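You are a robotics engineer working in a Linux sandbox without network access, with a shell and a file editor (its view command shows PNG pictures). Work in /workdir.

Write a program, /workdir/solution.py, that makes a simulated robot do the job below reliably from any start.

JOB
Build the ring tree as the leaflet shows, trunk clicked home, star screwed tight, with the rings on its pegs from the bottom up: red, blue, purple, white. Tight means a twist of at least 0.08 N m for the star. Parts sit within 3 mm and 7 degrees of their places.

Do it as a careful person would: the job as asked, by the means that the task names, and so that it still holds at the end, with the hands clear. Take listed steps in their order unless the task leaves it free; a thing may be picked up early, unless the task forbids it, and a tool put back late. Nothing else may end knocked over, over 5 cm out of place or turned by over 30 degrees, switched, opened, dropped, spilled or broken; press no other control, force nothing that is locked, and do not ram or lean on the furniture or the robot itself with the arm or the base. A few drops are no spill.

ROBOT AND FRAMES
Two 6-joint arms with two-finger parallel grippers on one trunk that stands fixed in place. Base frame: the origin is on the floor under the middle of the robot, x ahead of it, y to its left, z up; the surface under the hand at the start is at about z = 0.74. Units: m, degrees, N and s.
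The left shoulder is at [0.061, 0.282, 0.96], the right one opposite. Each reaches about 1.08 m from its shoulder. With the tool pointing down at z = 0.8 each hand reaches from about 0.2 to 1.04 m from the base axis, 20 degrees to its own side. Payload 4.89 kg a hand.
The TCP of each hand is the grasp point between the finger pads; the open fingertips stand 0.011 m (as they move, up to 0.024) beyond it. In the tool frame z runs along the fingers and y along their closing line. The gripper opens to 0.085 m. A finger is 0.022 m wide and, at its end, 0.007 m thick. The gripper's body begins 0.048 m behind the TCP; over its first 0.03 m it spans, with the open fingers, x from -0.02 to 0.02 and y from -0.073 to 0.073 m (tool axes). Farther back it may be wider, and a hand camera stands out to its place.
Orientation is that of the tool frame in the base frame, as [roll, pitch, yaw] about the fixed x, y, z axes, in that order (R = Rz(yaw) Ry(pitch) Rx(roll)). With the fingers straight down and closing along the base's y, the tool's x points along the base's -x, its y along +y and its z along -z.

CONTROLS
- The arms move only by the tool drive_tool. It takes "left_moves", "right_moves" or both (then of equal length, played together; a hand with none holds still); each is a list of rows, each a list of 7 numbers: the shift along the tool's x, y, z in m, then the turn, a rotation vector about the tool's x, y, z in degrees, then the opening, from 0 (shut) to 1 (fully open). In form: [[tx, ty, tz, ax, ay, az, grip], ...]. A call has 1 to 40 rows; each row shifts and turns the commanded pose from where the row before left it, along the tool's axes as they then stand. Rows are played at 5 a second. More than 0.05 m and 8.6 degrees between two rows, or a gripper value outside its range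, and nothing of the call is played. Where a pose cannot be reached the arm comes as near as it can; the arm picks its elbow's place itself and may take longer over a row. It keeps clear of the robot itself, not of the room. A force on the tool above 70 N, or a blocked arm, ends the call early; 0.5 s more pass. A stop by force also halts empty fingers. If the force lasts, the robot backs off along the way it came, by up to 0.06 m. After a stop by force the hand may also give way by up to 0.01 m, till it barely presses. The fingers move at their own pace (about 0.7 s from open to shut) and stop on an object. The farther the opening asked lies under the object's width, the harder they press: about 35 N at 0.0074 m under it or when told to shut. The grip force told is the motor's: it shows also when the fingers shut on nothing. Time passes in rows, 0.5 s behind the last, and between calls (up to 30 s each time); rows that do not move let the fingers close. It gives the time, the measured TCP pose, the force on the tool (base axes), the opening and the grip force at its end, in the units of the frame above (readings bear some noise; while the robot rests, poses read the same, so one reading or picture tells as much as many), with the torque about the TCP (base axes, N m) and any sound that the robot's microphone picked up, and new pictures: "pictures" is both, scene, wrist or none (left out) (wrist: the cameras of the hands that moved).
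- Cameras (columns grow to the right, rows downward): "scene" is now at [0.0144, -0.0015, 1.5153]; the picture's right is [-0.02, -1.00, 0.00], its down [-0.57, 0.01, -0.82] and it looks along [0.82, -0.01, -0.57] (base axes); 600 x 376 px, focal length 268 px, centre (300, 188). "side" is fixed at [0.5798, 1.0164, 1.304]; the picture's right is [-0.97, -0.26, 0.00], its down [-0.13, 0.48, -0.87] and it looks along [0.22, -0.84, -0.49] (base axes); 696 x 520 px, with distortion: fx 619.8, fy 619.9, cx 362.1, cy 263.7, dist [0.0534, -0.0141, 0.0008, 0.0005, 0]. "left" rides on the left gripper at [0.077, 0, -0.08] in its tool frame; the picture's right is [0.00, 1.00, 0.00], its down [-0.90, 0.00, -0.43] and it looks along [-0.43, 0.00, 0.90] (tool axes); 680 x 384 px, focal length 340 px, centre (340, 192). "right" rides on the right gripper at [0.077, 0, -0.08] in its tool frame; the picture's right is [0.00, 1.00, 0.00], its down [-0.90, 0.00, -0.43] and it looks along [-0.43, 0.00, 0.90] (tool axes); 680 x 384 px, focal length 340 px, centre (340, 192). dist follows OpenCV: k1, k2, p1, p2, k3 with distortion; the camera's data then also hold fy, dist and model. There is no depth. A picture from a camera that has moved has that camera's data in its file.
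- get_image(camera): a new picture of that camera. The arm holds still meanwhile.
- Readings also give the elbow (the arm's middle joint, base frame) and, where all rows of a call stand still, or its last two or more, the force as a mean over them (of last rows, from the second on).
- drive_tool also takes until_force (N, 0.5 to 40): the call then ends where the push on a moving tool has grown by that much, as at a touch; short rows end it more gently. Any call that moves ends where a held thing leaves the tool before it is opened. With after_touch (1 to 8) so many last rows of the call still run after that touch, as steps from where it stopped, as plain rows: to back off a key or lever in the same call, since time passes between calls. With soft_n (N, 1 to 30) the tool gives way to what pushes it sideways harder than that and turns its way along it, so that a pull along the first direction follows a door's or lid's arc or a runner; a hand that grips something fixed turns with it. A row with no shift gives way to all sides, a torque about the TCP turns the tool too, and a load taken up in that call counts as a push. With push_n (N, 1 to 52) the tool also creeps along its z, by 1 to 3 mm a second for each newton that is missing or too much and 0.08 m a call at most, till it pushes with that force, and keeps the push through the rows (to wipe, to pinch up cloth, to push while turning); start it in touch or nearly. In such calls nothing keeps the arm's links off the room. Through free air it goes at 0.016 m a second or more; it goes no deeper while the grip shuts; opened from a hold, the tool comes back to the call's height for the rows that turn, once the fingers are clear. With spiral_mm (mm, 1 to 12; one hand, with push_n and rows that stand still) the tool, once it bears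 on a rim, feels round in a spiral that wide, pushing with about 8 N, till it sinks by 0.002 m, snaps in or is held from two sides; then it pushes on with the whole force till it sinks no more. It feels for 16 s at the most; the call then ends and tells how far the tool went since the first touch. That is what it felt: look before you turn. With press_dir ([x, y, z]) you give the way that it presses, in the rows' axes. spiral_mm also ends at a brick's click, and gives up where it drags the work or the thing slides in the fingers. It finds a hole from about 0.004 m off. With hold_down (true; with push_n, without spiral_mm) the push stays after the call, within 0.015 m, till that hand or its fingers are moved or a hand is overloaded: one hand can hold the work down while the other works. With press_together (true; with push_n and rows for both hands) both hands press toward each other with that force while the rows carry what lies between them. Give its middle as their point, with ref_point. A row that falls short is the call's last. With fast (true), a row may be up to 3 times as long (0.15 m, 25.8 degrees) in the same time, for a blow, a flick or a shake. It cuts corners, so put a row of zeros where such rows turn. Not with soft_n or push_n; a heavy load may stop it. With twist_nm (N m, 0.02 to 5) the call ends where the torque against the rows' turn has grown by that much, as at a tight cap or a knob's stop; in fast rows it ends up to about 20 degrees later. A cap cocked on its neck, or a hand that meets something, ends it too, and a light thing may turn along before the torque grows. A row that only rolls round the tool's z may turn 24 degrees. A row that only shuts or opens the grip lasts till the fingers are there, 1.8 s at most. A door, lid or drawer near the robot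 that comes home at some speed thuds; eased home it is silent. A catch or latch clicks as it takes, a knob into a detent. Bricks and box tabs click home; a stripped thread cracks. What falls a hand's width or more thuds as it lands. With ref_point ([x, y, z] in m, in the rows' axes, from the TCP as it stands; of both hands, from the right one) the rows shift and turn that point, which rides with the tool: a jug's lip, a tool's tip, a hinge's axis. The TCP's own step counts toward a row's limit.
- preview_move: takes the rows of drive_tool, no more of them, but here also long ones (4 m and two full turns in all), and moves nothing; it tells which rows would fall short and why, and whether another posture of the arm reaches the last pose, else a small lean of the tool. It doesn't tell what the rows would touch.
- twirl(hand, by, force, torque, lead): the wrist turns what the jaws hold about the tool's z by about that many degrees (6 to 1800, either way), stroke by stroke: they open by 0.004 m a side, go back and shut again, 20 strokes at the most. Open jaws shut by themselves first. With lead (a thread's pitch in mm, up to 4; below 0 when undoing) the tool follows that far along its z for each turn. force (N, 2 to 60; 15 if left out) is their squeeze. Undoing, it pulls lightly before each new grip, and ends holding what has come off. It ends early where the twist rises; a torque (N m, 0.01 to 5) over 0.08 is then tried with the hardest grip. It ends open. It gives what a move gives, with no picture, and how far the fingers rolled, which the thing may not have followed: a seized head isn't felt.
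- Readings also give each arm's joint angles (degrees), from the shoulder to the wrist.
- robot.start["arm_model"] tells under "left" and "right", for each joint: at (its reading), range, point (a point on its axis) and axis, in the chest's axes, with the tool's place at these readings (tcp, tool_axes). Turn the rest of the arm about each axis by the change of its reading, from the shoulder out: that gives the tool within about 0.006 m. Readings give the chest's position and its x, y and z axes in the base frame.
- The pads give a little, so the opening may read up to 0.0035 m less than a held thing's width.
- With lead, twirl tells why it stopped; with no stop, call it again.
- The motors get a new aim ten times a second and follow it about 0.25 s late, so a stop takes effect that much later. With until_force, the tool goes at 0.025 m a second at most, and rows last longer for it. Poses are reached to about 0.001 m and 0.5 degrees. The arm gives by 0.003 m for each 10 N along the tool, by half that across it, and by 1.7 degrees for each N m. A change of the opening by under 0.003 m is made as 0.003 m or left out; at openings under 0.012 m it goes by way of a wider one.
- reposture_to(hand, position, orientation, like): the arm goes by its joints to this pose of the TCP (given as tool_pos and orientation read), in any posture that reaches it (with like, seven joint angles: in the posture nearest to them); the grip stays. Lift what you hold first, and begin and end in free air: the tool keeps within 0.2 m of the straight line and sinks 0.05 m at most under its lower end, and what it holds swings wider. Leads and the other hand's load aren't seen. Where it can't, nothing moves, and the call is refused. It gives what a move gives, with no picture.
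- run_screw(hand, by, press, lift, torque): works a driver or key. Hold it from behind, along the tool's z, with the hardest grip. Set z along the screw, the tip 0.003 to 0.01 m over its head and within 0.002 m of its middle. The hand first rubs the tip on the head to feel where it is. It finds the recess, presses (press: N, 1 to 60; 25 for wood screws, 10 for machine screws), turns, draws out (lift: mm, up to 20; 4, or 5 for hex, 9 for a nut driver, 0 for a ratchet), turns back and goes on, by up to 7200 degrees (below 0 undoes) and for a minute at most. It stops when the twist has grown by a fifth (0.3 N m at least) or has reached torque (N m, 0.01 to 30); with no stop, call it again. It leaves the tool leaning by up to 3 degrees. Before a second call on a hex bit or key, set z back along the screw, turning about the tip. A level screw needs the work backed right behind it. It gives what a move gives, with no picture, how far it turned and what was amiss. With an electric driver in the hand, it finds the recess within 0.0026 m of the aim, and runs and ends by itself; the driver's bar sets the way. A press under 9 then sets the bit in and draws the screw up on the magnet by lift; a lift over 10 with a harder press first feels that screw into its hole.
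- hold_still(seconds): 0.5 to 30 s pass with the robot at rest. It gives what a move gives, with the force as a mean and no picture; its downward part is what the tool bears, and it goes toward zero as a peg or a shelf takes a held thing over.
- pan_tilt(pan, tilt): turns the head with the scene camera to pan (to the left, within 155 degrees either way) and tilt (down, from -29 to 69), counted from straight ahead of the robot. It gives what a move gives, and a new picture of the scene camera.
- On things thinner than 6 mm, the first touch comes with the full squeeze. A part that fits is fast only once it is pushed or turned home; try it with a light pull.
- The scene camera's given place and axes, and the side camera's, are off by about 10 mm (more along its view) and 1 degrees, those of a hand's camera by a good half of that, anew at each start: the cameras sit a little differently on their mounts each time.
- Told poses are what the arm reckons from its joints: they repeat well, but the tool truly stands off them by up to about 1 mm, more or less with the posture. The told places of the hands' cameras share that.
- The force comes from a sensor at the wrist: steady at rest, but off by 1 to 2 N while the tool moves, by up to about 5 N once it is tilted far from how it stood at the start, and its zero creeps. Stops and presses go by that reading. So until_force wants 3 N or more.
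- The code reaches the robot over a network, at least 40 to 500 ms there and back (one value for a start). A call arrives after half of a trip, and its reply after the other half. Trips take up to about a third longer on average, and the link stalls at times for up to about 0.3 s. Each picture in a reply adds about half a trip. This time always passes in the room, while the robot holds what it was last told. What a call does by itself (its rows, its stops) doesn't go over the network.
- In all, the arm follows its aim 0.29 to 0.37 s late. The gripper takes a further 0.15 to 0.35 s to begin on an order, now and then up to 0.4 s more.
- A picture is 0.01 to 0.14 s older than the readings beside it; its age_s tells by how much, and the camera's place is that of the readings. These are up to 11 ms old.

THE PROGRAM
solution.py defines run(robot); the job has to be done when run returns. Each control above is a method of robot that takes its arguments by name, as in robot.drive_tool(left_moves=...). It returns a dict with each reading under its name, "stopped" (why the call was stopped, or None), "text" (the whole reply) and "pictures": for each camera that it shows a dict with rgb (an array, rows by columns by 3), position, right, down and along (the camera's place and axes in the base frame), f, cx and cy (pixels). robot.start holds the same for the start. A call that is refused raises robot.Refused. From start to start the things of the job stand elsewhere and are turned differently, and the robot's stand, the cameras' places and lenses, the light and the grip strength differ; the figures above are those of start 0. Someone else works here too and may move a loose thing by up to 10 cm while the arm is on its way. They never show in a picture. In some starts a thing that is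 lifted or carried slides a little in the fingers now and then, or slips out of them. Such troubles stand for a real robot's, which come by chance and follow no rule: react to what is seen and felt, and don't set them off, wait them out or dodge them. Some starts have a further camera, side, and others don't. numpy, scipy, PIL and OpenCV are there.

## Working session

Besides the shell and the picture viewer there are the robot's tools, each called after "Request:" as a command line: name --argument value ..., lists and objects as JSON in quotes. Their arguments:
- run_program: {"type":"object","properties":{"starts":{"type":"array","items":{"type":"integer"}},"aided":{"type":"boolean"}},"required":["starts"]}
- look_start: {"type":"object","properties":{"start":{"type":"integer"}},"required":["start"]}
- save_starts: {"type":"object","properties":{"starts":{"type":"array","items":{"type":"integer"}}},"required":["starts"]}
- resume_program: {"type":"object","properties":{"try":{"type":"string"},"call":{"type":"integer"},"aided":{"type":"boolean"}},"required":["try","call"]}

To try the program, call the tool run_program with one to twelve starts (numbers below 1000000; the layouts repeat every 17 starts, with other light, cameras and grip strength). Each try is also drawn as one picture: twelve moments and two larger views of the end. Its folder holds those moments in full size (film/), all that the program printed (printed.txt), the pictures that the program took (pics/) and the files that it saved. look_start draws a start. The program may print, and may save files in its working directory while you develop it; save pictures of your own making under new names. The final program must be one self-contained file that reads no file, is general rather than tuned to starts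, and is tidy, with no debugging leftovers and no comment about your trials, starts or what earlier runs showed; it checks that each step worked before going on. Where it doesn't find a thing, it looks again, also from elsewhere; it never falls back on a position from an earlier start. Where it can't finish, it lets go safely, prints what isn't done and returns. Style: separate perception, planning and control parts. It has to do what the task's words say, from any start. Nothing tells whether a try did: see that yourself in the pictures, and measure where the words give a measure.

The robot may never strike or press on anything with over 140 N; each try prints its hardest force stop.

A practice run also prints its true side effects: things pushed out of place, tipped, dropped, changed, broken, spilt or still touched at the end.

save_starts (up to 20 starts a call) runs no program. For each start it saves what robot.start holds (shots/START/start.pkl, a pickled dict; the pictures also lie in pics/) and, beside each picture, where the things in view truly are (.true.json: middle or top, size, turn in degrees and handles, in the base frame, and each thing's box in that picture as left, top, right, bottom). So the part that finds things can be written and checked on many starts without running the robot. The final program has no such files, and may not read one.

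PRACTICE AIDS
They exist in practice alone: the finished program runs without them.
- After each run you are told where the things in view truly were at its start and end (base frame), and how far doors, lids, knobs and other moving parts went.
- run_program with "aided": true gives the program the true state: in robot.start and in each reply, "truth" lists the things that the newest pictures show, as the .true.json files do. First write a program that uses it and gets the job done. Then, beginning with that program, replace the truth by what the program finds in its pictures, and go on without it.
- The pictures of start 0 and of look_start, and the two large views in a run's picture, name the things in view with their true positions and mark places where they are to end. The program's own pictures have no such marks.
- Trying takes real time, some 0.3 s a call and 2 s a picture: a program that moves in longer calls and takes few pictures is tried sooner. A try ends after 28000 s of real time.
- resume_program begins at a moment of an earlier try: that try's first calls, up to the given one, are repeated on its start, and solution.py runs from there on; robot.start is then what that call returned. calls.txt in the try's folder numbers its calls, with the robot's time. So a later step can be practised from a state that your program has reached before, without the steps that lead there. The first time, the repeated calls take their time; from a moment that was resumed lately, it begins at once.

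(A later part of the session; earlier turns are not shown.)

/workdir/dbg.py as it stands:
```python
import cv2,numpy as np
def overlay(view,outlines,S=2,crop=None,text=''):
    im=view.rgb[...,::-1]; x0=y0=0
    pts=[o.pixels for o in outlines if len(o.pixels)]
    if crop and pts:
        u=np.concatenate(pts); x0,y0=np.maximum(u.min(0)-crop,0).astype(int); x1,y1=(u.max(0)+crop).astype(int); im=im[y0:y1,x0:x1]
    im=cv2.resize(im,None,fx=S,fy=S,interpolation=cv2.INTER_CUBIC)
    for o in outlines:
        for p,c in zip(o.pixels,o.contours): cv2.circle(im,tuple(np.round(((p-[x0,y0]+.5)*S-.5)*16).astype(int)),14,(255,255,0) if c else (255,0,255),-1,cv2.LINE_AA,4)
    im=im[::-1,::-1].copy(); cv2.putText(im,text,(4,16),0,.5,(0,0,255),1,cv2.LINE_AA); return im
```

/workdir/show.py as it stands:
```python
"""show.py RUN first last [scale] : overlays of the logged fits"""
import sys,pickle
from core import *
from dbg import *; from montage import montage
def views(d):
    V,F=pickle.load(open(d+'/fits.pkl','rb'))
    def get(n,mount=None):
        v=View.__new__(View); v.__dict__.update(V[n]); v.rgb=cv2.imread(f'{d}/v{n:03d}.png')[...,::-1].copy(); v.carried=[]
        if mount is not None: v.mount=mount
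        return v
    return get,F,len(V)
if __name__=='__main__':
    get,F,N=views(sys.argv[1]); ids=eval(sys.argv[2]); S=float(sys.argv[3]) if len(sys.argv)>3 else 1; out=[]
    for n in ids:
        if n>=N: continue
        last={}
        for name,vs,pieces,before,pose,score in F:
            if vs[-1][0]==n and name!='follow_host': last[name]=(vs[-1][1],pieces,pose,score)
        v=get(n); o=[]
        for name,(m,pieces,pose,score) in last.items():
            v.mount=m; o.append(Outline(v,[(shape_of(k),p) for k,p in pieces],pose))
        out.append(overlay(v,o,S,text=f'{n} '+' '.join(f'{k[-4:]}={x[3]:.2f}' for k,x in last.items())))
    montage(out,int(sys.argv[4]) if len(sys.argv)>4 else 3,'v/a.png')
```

```bash
cd /workdir && grep -A7 "DRAG" runs/025_start25/log.txt | grep "DRAG\|play" | cut -c1-150 | head -44; grep "stray\|follow_tree" runs/025_start25/log.txt | cut -c1-125 | sed -n 8,60p; python3 show.py runs/025_start25 "[26,27,28,112,113,114]" 0.7 3
```

```text
 991.6 DRAG top bough [0.834 0.431 0.746] left tilt 55 az -75 w 0.041 cost 3.2 by [ 0.026 -0.148] call 364
1002.5    play l 11 {'until_force': 6.0} stop: None off [ 0.4 -0.1  0.1] z 0.0241 F [-0.8 -3.3  4. ] Tz 0.190 j6 68 w 0.0518 
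1004.1    play l 2 {} stop: None off [ 0.4 -0.1  0.1] z 0.0241 F [-0.9 -3.2  3.9] Tz 0.200 j6 68 w 0.0326 
1011.0    play l 30 {'until_force': 12.0} stop: None off [ 2.5 -0.4  2.1] z 0.0261 F [-0.9 -2.7  3.3] Tz 0.190 j6 88 w 0.0333 
1012.6    play l 2 {} stop: None off [ 2.5 -0.4  2.1] z 0.0261 F [-1.3 -2.5  3.4] Tz 0.200 j6 88 w 0.0518 
1104.7 DRAG top bough [0.866 0.278 0.745] left tilt 55 az -90 w 0.045 cost 2.4 by [-0.026  0.148] call 405
1132.8    play l 11 {'until_force': 6.0} stop: None off [ 0.4 -0.3  0.5] z 0.0238 F [-0.7 -2.4  3. ] Tz 0.100 j6 65 w 0.056 
1134.9    play l 2 {} stop: row 2 (left hand): the held thing left the tool off [-0.2  0.3  0.1] z 0.0234 F [-0.5 -1.6  2.7] Tz 0.130 j6 64 w 0.0371 
1141.7    play l 30 {'until_force': 12.0} stop: None off [-1.3  1.6 -0.6] z 0.0247 F [-0.8 -3.   2.5] Tz 0.080 j6 49 w 0.0368 
1143.5    play l 2 {} stop: None off [-1.4  1.7 -0.4] z 0.0249 F [-0.4 -2.8  2.5] Tz 0.040 j6 50 w 0.056 
1271.7 DRAG top bough [0.873 0.27  0.746] left tilt 42 az -105 w 0.056 cost 2.5 by [-0.026  0.148] call 460
1301.2    play l 11 {'until_force': 6.0} stop: None off [ 0.7 -0.2 -0.3] z 0.0239 F [ 0.1 -1.4  1.8] Tz -0.030 j6 -123 w 0.0669 
1303.0    play l 2 {} stop: None off [1.4 0.7 1. ] z 0.0252 F [ 0.3 -0.2  4.1] Tz 0.030 j6 -123 w 0.0483 
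1310.1    play l 31 {'until_force': 12.0} stop: None off [ 1.6 -0.7  0.1] z 0.0263 F [-0.1 -2.   1.3] Tz -0.040 j6 -134 w 0.048 
1311.9    play l 2 {} stop: None off [ 1.5 -0.6  0.2] z 0.0264 F [-0.2 -2.2  1.2] Tz -0.040 j6 -134 w 0.0669 
1372.1 DRAG top bough [0.876 0.268 0.746] left tilt 42 az -105 w 0.051 cost 2.5 by [-0.026  0.148] call 493
1400.8    play l 11 {'until_force': 6.0} stop: None off [ 0.1 -0.3  0.3] z 0.0257 F [ 0.4 -0.9  1.6] Tz -0.060 j6 -123 w 0.0621 
1402.6    play l 2 {} stop: None off [0.5 0.2 0.7] z 0.0261 F [ 1.2 -0.6  4.3] Tz 0.000 j6 -123 w 0.0432 
1409.6    play l 31 {'until_force': 12.0} stop: None off [ 1.2 -1.2  0. ] z 0.0274 F [ 0.1 -1.8  1.2] Tz -0.050 j6 -134 w 0.0429 
1411.2    play l 2 {} stop: None off [ 1.2 -1.1  0. ] z 0.0274 F [-0.4 -2.3  1.5] Tz -0.020 j6 -134 w 0.0621 
1470.6 DRAG top bough [0.879 0.266 0.746] left tilt 55 az -105 w 0.050 cost 2.6 by [-0.026  0.148] call 526
1499.9    play l 11 {'until_force': 6.0} stop: None off [-0.7 -0.7  0.1] z 0.0236 F [-0.4 -1.9  2. ] Tz -0.010 j6 48 w 0.0608 
1501.9    play l 2 {} stop: row 2 (left hand): the held thing left the tool off [-0.4  0.8  0.5] z 0.0240 F [ 1.1 -0.7  3.3] Tz 0.040 j6 48 w 0.0445 
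1508.7    play l 30 {'until_force': 12.0} stop: None off [-1.4 -1.6  0.1] z 0.0256 F [-0.4 -2.9  1.7] Tz -0.030 j6 37 w 0.0413 
1510.6    play l 2 {} stop: None off [-1.4 -1.5  0.2] z 0.0257 F [-0.4 -2.9  1.6] Tz -0.040 j6 37 w 0.0611 
1615.7 DRAG top bough [0.881 0.264 0.745] left tilt 55 az -105 w 0.049 cost 2.6 by [-0.026  0.148] call 573
1632.0    play l 11 {'until_force': 6.0} stop: None off [-0.3 -0.2  0. ] z 0.0231 F [-0.1 -1.9  1.8] Tz -0.040 j6 48 w 0.0605 
1633.7    play l 2 {} stop: None off [0.3 1.6 1.3] z 0.0244 F [0.2 0.7 4.7] Tz 0.030 j6 47 w 0.04 
1634.9    play l 31 {'until_force': 12.0} stop: row 4 (left hand): the held thing left the tool off [  23.4 -133.5   -2.2] z 0.0229 F [-0.4 -2.   1.5]
1636.7    play l 2 {} stop: None off [ 0.   0.4 -0.1] z 0.0228 F [-0.2 -2.2  1.4] Tz -0.060 j6 47 w 0.0595 
1683.5 DRAG top bough [0.883 0.261 0.746] left tilt 55 az -105 w 0.045 cost 3.1 by [-0.026  0.148] call 601
1702.0    play l 11 {'until_force': 6.0} stop: None off [-0.1 -0.5 -0.6] z 0.0230 F [-0.2 -1.9  1.9] Tz -0.030 j6 48 w 0.0563 
1704.3    play l 2 {} stop: row 2 (left hand): the held thing left the tool off [ 0.4  0.1 -0.4] z 0.0232 F [ 2.4 -1.2  2. ] Tz 0.000 j6 48 w 0.0371 
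1711.1    play l 30 {'until_force': 12.0} stop: None off [0.7 0.3 1.6] z 0.0272 F [-0.1 -2.7  1.5] Tz -0.080 j6 37 w 0.0368 
1713.0    play l 2 {} stop: None off [0.7 0.3 1.6] z 0.0272 F [-0.3 -2.9  1.5] Tz -0.060 j6 37 w 0.056 
1866.6 DRAG top bough [0.863 0.271 0.774] left tilt 25 az -135 w 0.023 cost 1.8 by [-0.026  0.148] call 667
1891.3    play l 11 {'until_force': 6.0} stop: None off [ 0.2  0.  -0. ] z 0.0514 F [ 0.5  0.1 -0.2] Tz -0.010 j6 -142 w 0.0346 
1893.0    play l 2 {} stop: None off [ 0.2  0.1 -0. ] z 0.0514 F [0.8 0.1 0.2] Tz -0.030 j6 -142 w 0.0154 
1900.0    play l 31 {'until_force': 12.0} stop: None off [-0.9  0.8 -1.1] z 0.0523 F [ 0.6 -0.7 -0.2] Tz -0.060 j6 -152 w 0.0154 
1901.8    play l 2 {} stop: None off [-0.9  0.8 -1.1] z 0.0523 F [ 0.5 -0.7 -0.2] Tz -0.050 j6 -152 w 0.0346 
1949.0 DRAG top bough [0.889 0.251 0.746] left tilt 42 az -105 w 0.041 cost 5.7 by [-0.026  0.148] call 696
1966.9    play l 11 {'until_force': 6.0} stop: None off [0.8 0.1 0.1] z 0.0262 F [-0.2 -1.2  2. ] Tz -0.010 j6 -122 w 0.0525 
1968.7    play l 2 {} stop: None off [1.2 1.6 2.3] z 0.0284 F [1.8 1.1 5.7] Tz 0.030 j6 -122 w 0.0317 
1970.2    play l 31 {'until_force': 12.0} stop: row 4 (left hand): the held thing left the tool off [  23.7 -131.2   -2.2] z 0.0259 F [-0.2 -1.7  1.5]
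1072.3    stray top bough sc 0.43 sn 0.19 share 0.97
1104.7    stray top bough sc 0.86 sn 0.66 share 0.77
1173.1    follow_tree base v [33, 32] sc 0.81 sn 0.64 n 171 d(mm)=[-0.1 -0.6  0.1] r=[ 0.  -0.  -0.1]
1198.5    stray top bough sc 0.52 sn 0.39 share 0.33
1230.0    stray top bough sc 0.59 sn 0.26 share 0.73
1271.7    stray top bough sc 0.87 sn 0.69 share 0.93
1343.6    follow_tree base v [54, 53] sc 0.80 sn 0.59 n 175 d(mm)=[-0.2 -0.1 -0.1] r=[ 0. -0. -0.]
1372.1    stray top bough sc 0.85 sn 0.69 share 0.96
1444.5    follow_tree base v [66, 65] sc 0.82 sn 0.62 n 176 d(mm)=[-0.2 -0.1 -0. ] r=[ 0. -0. -0.]
1470.6    stray top bough sc 0.93 sn 0.70 share 0.74
1539.7    follow_tree base v [78, 77] sc 0.78 sn 0.61 n 176 d(mm)=[0.2 0.  0.1] r=[ 0. -0.  0.]
1564.5    stray top bough sc 0.58 sn 0.40 share 0.40
1615.7    stray top bough sc 0.86 sn 0.71 share 0.95
1667.9    follow_tree base v [95, 94] sc 0.83 sn 0.64 n 174 d(mm)=[-0.3 -0.1 -0. ] r=[ 0. -0. -0.]
1683.5    stray top bough sc 0.80 sn 0.64 share 0.95
1743.7    follow_tree base v [105, 104] sc 0.79 sn 0.61 n 177 d(mm)=[-0.6 -0.4 -0.2] r=[ 0.  -0.  -0.1]
1773.1    stray top bough sc 0.44 sn 0.24 share 1.00
1797.0    stray top bough sc 0.55 sn 0.43 share 0.71
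1841.8    follow_tree base v [119, 118] sc 0.82 sn 0.66 n 171 d(mm)=[ 0.2 -0.1  0.1] r=[ 0.  -0.  -0.1]
1866.6    stray top bough sc 0.49 sn 0.31 share 0.48
1934.2    follow_tree base v [131, 130] sc 0.81 sn 0.61 n 178 d(mm)=[-0.2 -0.1 -0.1] r=[ 0.  -0.  -0.1]
1949.0    stray top bough sc 0.80 sn 0.68 share 0.95
2004.9    follow_tree base v [141, 140] sc 0.80 sn 0.58 n 171 d(mm)=[-0.1  0.1 -0.1] r=[ 0.  -0.  -0.1]
2019.8    stray top bough sc 0.58 sn 0.36 share 1.00
2072.4    follow_tree base v [151, 150] sc 0.82 sn 0.63 n 169 d(mm)=[ 0.4 -0.2  0.2] r=[ 0. -0.  0.]
2088.6    stray top bough sc 0.63 sn 0.34 share 0.60
2143.2    follow_tree base v [162, 161] sc 0.00 sn 0.02 n 176 d(mm)=[-0.   0.1 -0. ] r=[-0. -0.  0.]
2143.2    follow_tree base v [162, 161] sc 0.00 sn 0.02 n 176 d(mm)=[-0.   0.1 -0. ] r=[-0. -0.  0.]
2174.3    follow_tree base v [170, 169] sc 0.00 sn 0.02 n 178 d(mm)=[ 0. -0.  0.] r=[ 0. -0.  0.]
2174.3    follow_tree base v [170, 169] sc 0.00 sn 0.02 n 178 d(mm)=[ 0. -0.  0.] r=[ 0. -0.  0.]
2204.2    follow_tree base v [178, 177] sc 0.01 sn 0.02 n 171 d(mm)=[-0.1  0.1 -0.1] r=[-0. -0.  0.]
2204.2    follow_tree base v [178, 177] sc 0.01 sn 0.02 n 171 d(mm)=[-0.1  0.1 -0.1] r=[-0. -0.  0.]
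2235.5    follow_tree base v [186, 185] sc 0.00 sn 0.03 n 174 d(mm)=[ 0.  0. -0.] r=[-0. -0.  0.]
2235.5    follow_tree base v [186, 185] sc 0.00 sn 0.03 n 174 d(mm)=[ 0.  0. -0.] r=[-0. -0.  0.]
2266.8    follow_tree base v [194, 193] sc 0.00 sn 0.02 n 188 d(mm)=[-0.1 -0.2 -0. ] r=[ 0. -0. -0.]
2266.8    follow_tree base v [194, 193] sc 0.00 sn 0.02 n 188 d(mm)=[-0.1 -0.2 -0. ] r=[ 0. -0. -0.]
2296.9    follow_tree base v [202, 201] sc 0.04 sn 0.06 n 173 d(mm)=[-0.  -0.3 -0. ] r=[0.  0.  0.1]
2296.9    follow_tree base v [202, 201] sc 0.04 sn 0.06 n 173 d(mm)=[-0.  -0.3 -0. ] r=[0.  0.  0.1]
2327.7    follow_tree base v [210, 209] sc 0.03 sn 0.04 n 176 d(mm)=[-0.1 -0.4  0. ] r=[ 0.  -0.   0.1]
2327.7    follow_tree base v [210, 209] sc 0.03 sn 0.04 n 176 d(mm)=[-0.1 -0.4  0. ] r=[ 0.  -0.   0.1]
```

View /workdir/v/a.png

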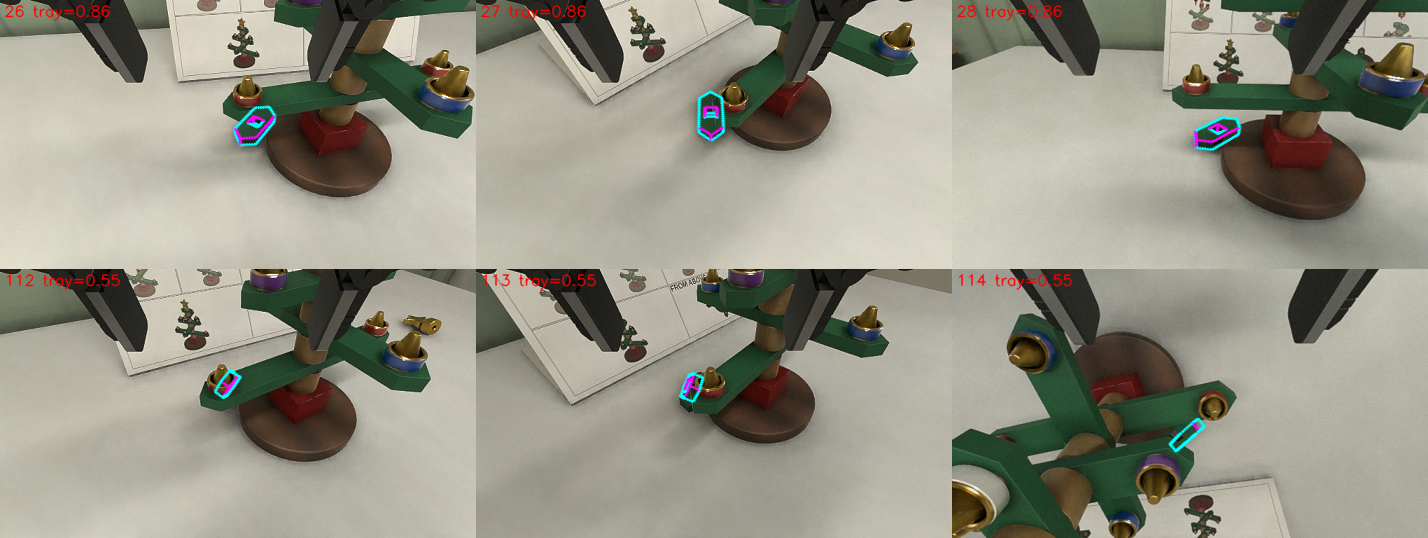

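```bash
cd /workdir && wc -l src/*.py && cat src/p1_geometry.py
```

```text
   321 src/p1_geometry.py
   758 src/p2_perception.py
   245 src/p3_planning.py
   501 src/p4_grasps.py
   134 src/p5_control.py
   541 src/p6_bench.py
    99 src/p7_job.py
  2599 total
"""Builds the ring tree with two arms.

Parts of this file:
  1. Geometry and the shapes of the kit and of the hand.
  2. Perception: fits those shapes to the pictures of the hands' cameras.
  3. Planning: reach, clearance, grasps and paths.
  4. Control: the arms' moves.
  5. Skills: looking, picking, placing, pressing and screwing.
  6. The job, step by step as on the leaflet.

Lengths are in metres, angles in degrees, poses are 4 x 4 matrices in the base frame.
"""
import heapq
import itertools
import math
from collections import Counter
from contextlib import suppress
from dataclasses import dataclass, field, replace
from functools import cache, cached_property

import cv2
import numpy as np
from scipy import ndimage
from scipy.optimize import least_squares, linear_sum_assignment
from scipy.spatial import ConvexHull, cKDTree
from scipy.spatial.transform import Rotation

# ======================================================================================
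# 1. Geometry and shapes
# ======================================================================================

UP = np.array([0.0, 0.0, 1.0])
TABLE_Z = 0.74
ROOM_Y = (-0.56, 0.85)
LEAFLET_WIDTH, LEAFLET_LEAN = 0.42, 20.0


def shift(x=0.0, y=0.0, z=0.0):
    pose = np.eye(4)
    pose[:3, 3] = x, y, z
    return pose


def turn(axis, degrees):
    i, j = {"x": (1, 2), "y": (2, 0), "z": (0, 1)}[axis]
    c, s = math.cos(math.radians(degrees)), math.sin(math.radians(degrees))
    pose = np.eye(4)
    pose[i, i], pose[i, j], pose[j, i], pose[j, j] = c, -s, s, c
    return pose


def make_pose(position, rotation):
    pose = shift(*position)
    pose[:3, :3] = rotation
    return pose


def twist(step):
    """The pose for a shift (step[:3]) and a rotation vector in radians (step[3:])."""
    return make_pose(step[:3], Rotation.from_rotvec(step[3:]).as_matrix())


def inverse(pose):
    return np.linalg.inv(pose)


def apply(pose, points):
    return np.asarray(points) @ pose[:3, :3].T + pose[:3, 3]


def unit(vector):
    return vector / np.linalg.norm(vector)


def raised(pose, height):
    return shift(z=height) @ pose


def distance(a, b):
    return float(np.linalg.norm(a[:3, 3] - b[:3, 3]))


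def angle_between(a, b):
    cosine = (np.sum(a[:3, :3] * b[:3, :3]) - 1) / 2
    return math.degrees(math.acos(min(1.0, max(-1.0, cosine))))


def bearing(vector):
    return math.degrees(math.atan2(vector[1], vector[0]))


def lean(pose):
    """The angle between a pose's z axis and the vertical."""
    return math.degrees(math.acos(min(1.0, max(-1.0, pose[2, 2]))))


def aim(azimuth, tilt, roll=0.0):
    """A tool that points down, tilted toward the azimuth; with roll 0 its camera is on the low side."""
    return turn("z", azimuth) @ turn("y", 180 - tilt) @ turn("z", roll)


def thinned(points, spacing):
    """One of the points for each cell of a grid."""
    cells = np.round(points / spacing).astype(np.int64) @ (1 << 40, 1 << 20, 1)
    return points[np.unique(cells, return_index=True)[1]]


class Shape:
    """A surface made of lofts: triangles for what it hides, edge samples for its outline."""

    def __init__(self, *lofts):
        triangles, paints, edges, skin = [], [], [], []
        for rings, band_paints in lofts:
            rings = np.array(rings)
            following = np.roll(rings, -1, axis=1)
            normals = np.cross(following[1:] - rings[:-1], rings[1:] - following[:-1])
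            normals /= np.linalg.norm(normals, axis=2, keepdims=True)
            closed = np.allclose(rings[0], rings[-1])
            for i, j in np.ndindex(normals.shape[:2]):
                a, b, c, d = rings[i, j], following[i, j], following[i + 1, j], rings[i + 1, j]
                for triangle in ((a, b, c), (a, c, d)):
                    if np.linalg.norm(np.cross(triangle[1] - a, triangle[2] - a)) > 1e-10:
                        triangles.append(triangle)
                        paints.append(band_paints[i])
                for near, far in zip(self._across(a, d, b, c), self._across(b, c, a, d)):
                    skin += list(self._across(near, far, near, far))
                edges += [(p, d - a, normals[i, j - 1], normals[i, j], False) for p in self._along(a, d)]
                if i > 0 or closed:
                    seam = band_paints[i - 1] != band_paints[i]
                    edges += [(p, b - a, normals[i - 1, j], normals[i, j], seam) for p in self._along(a, b)]
        self.triangles, self.paints = np.array(triangles), np.array(paints)
        self.points, tangents, self.normal_a, self.normal_b, seams = map(np.array, zip(*edges))
        self.tangents = tangents / np.linalg.norm(tangents, axis=1, keepdims=True)
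        self.creases = seams | (np.sum(self.normal_a * self.normal_b, axis=1) < 0.5)
        skin = np.array(skin)
        self.skin = thinned(skin, 0.004)
        self.low, self.high = skin.min(axis=0), skin.max(axis=0)

    @staticmethod
    def _along(a, b):
        length = np.linalg.norm(b - a)
        count = max(1, round(length / 0.003)) if length > 0.0012 else 0
        return [a + (b - a) * (k + 0.5) / count for k in range(count)]

    @staticmethod
    def _across(a, b, c, d):
        """Points from a to b, as many as the longer of the edges ab and cd needs."""
        return np.linspace(a, b, 1 + math.ceil(max(np.linalg.norm(b - a), np.linalg.norm(d - c)) / 0.005))


def circle(sides):
    angles = np.arange(sides) * 2 * math.pi / sides
    return np.c_[np.cos(angles), np.sin(angles)]


SQUARE = np.array([(1.0, -1.0), (1.0, 1.0), (-1.0, 1.0), (-1.0, -1.0)])


def loft(section, profile, paint, pose=np.eye(4)):
    """Scales a section to each (size, height) of the profile; paint is one name, or one for each band."""
    rings = [apply(pose, np.c_[section * size, np.full(len(section), height)]) for size, height in profile]
    return rings, [paint] * (len(profile) - 1) if isinstance(paint, str) else paint


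def cuboid(low, high, paint):
    middle, half = (np.array(high) + low) / 2, (np.array(high) - low) / 2
    profile = [(0, -half[2]), (1, -half[2]), (1, half[2]), (0, half[2])]
    return loft(SQUARE * half[:2], profile, paint, shift(*middle))


# The kit. Each part's origin is the middle of its underside, with z along the trunk.
SOCKET_FLOOR, SOCKET_TOP = 0.018, 0.050
TRUNK_LENGTH, STUD_LENGTH = 0.222, 0.012
THREAD_LENGTH, THREAD_PITCH = 0.007, 0.001
BEAD_HEIGHT, PLATE_HEIGHT, PEG_TOP = 0.026, 0.012, 0.034
PEG_INSET = 0.022
BOUGH_LENGTHS = {"longest bough": 0.24, "long bough": 0.20, "medium bough": 0.16, "short bough": 0.12,
                 "top bough": 0.072}
WHEELS = ("bead", "ring")
RING_COLOURS = ("red", "blue", "purple", "white")
STAR_MIDDLE = 0.0384


def peg_offsets(kind):
    reach = BOUGH_LENGTHS[kind] / 2 - PEG_INSET
    return () if kind == "top bough" else (reach, -reach)


def bough_shape(kind):
    end, half, hole, top = BOUGH_LENGTHS[kind] / 2, 0.015, 0.0077, PLATE_HEIGHT - 0.0005
    rim = np.array([(end - 0.012, -half), (end, 0), (end - 0.012, half)])
    bore = np.array([(hole, -hole), (hole, 0), (hole, hole)])
    rings = [np.c_[np.vstack([side, -side]), np.full(6, height)]
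             for side, height in ((bore, 0), (rim, 0), (rim, top), (bore, top), (bore, 0))]
    peg = [(0, top), (0.0082, top), (0.0081, 0.019), (0.003, PEG_TOP - 0.0005), (0, PEG_TOP - 0.0005)]
    return Shape((rings, ["green"] * 4), *[loft(circle(20), peg, "gold", shift(x)) for x in peg_offsets(kind)])


def star_shape():
    section = (circle(10) * np.tile([0.0265, 0.0122], 5)[:, None]) @ turn("z", 90)[:2, :2].T
    plate = [(0, -0.0044), (1, -0.0044), (1, 0.0044), (0, 0.0044)]
    hub = [(0, 0), (0.0135, 0), (0.0135, 0.0141), (0.004, 0.028), (0, 0.028)]
    return Shape(loft(circle(28), hub, "gold"), loft(section, plate, "gold", shift(z=STAR_MIDDLE) @ turn("x", 90)))


@cache
def shape_of(kind):
    if kind == "base":
        disc = [(0, 0), (0.0697, 0), (0.0697, 0.0157), (0.0677, 0.0177), (0, 0.0177)]
        block = [(0, 0.0177), (0.024, 0.0177), (0.024, 0.0493), (0.009, 0.0493), (0.0075, 0.048),
                 (0.0075, SOCKET_FLOOR), (0, SOCKET_FLOOR)]
        return Shape(loft(circle(64), disc, "brown"), loft(SQUARE, block, ["red"] * 4 + ["plain"] * 2))
    if kind == "leaflet":
        return Shape(cuboid((0, -LEAFLET_WIDTH / 2 - 0.02, 0), (0.003, LEAFLET_WIDTH / 2 + 0.02, 0.3), "plain"))
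    if kind == "trunk":
        top = TRUNK_LENGTH
        wood = [(0, 0), (0.0055, 0), (0.007, 0.0015), (0.007, top - 0.0015), (0.0055, top), (0, top)]
        stud = [(0, top), (0.0027, top), (0.0027, top + STUD_LENGTH), (0, top + STUD_LENGTH)]
        return Shape(loft(SQUARE, wood, "wood"), loft(circle(12), stud, "plain"))
    if kind == "bead":
        profile = [(0.0104, 0), (0.016, 0), (0.016, 0.0257), (0.0104, BEAD_HEIGHT), (0.0104, 0)]
        return Shape(loft(circle(32), profile, "wood"))
    if kind == "ring":
        profile = [(0.0096, 0), (0.0117, 0), (0.0117, 0.0085), (0.0111, 0.01), (0.0096, 0.0097), (0.0096, 0)]
        return Shape(loft(circle(32), profile, ["gold", "band", "gold", "gold", "gold"]))
    return star_shape() if kind == "star" else bough_shape(kind)


@cache
def symmetries(kind, flipped=False):
    """The turns about its own z that leave a part looking the same; with flipped, also those end over end."""
    count = {"base": 4, "trunk": 4, "bead": 24, "ring": 24}.get(kind, 2)
    turns = [turn("z", 360 * k / count) for k in range(count)]
    flip = shift(z=shape_of(kind).high[2]) @ turn("x", 180)
    return turns + [flip @ turned for turned in turns if flipped and kind in (*WHEELS, "top bough")]


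def lying(kind):
    """How a loose part rests on the table, from a frame on the table under its middle."""
    if kind == "trunk":
        return shift(-TRUNK_LENGTH / 2, 0, 0.007) @ turn("y", 90)
    if kind == "star":
        return shift(-0.03, 0, 0.0149) @ turn("y", 98.7) @ turn("z", 90)
    return np.eye(4)


def laid(kind, pose):
    """The like for a part that touches the table, turned as in this pose."""
    corners = apply(pose, shape_of(kind).triangles.reshape(-1, 3))
    low, high = corners.min(axis=0), corners.max(axis=0)
    return shift(*-(low + high)[:2] / 2, -low[2]) @ pose


def toppled(kind, pose):
    """Whether a part that should lie on its underside is far from doing so."""
    return kind not in ("trunk", "star") and min(lean(pose @ twin) for twin in symmetries(kind, flipped=True)) > 35


def on_table(x, y, yaw=0.0):
    return shift(x, y, TABLE_Z) @ turn("z", yaw)


@dataclass(eq=False)
class Part:
    kind: str
    pose: np.ndarray
    score: float = 0.0
    colour_votes: np.ndarray = field(default_factory=lambda: np.zeros(len(RING_COLOURS)))
    colour: str = ""

    @property
    def name(self):
        return f"{self.colour} {self.kind}".strip()

    @property
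    def shape(self):
        return shape_of(self.kind)

    @property
    def middle(self):
        return apply(self.pose, (self.shape.low + self.shape.high) / 2)

    @property
    def skin(self):
        return apply(self.pose, self.shape.skin)


# The hand, in the tool frame.
FULL_OPENING = 0.0852
PAD_HALF_WIDTH, PAD_THICKNESS, PAD_LENGTH = 0.011, 0.007, 0.0375
NOMINAL_MOUNT = shift(0.0767, 0, -0.08) @ turn("y", -25.5) @ turn("z", 90)


def fingertip(opening):
    """How far the fingertips stand beyond the TCP; they swing on links 0.0571 long."""
    return 0.0245 - 0.0571 + math.sqrt(0.0571 ** 2 - (opening / 2 - 0.006) ** 2)


def finger_boxes(opening):
    """The pads first, then the finger backs and links, each as (low corner, high corner)."""
    inner, tip = opening / 2, fingertip(opening)
    one_side = [((-PAD_HALF_WIDTH, inner, tip - PAD_LENGTH), (PAD_HALF_WIDTH, inner + PAD_THICKNESS, tip)),
                ((-0.008, inner + PAD_THICKNESS, tip - PAD_LENGTH), (0.008, inner + 0.014, tip - 0.006)),
                ((-0.018, inner, tip - 0.055), (0.018, inner + 0.033, tip - PAD_LENGTH)),
                ((-0.018, min(inner, 0.02), -0.095), (0.018, 0.064 + opening / 8, tip - 0.055))]
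    boxes = []
    for low, high in one_side:
        boxes += [(low, high), ((low[0], -high[1], low[2]), (high[0], -low[1], high[2]))]
    return boxes


BODY_BOXES = [((-0.02, -0.042, -0.10), (0.02, 0.042, -0.048)),
              ((-0.056, -0.018, -0.122), (-0.028, 0.018, -0.083)),
              ((0.036, -0.006, -0.126), (0.07, 0.006, -0.098)),
              ((0.065, -0.014, -0.115), (0.094, 0.014, -0.080)),
              ((0.09, -0.014, -0.11), (0.101, 0.014, -0.092))]


@cache
def hand_shape(opening):
    return Shape(*[cuboid(low, high, "hand") for low, high in finger_boxes(opening) + BODY_BOXES[:1]])
```

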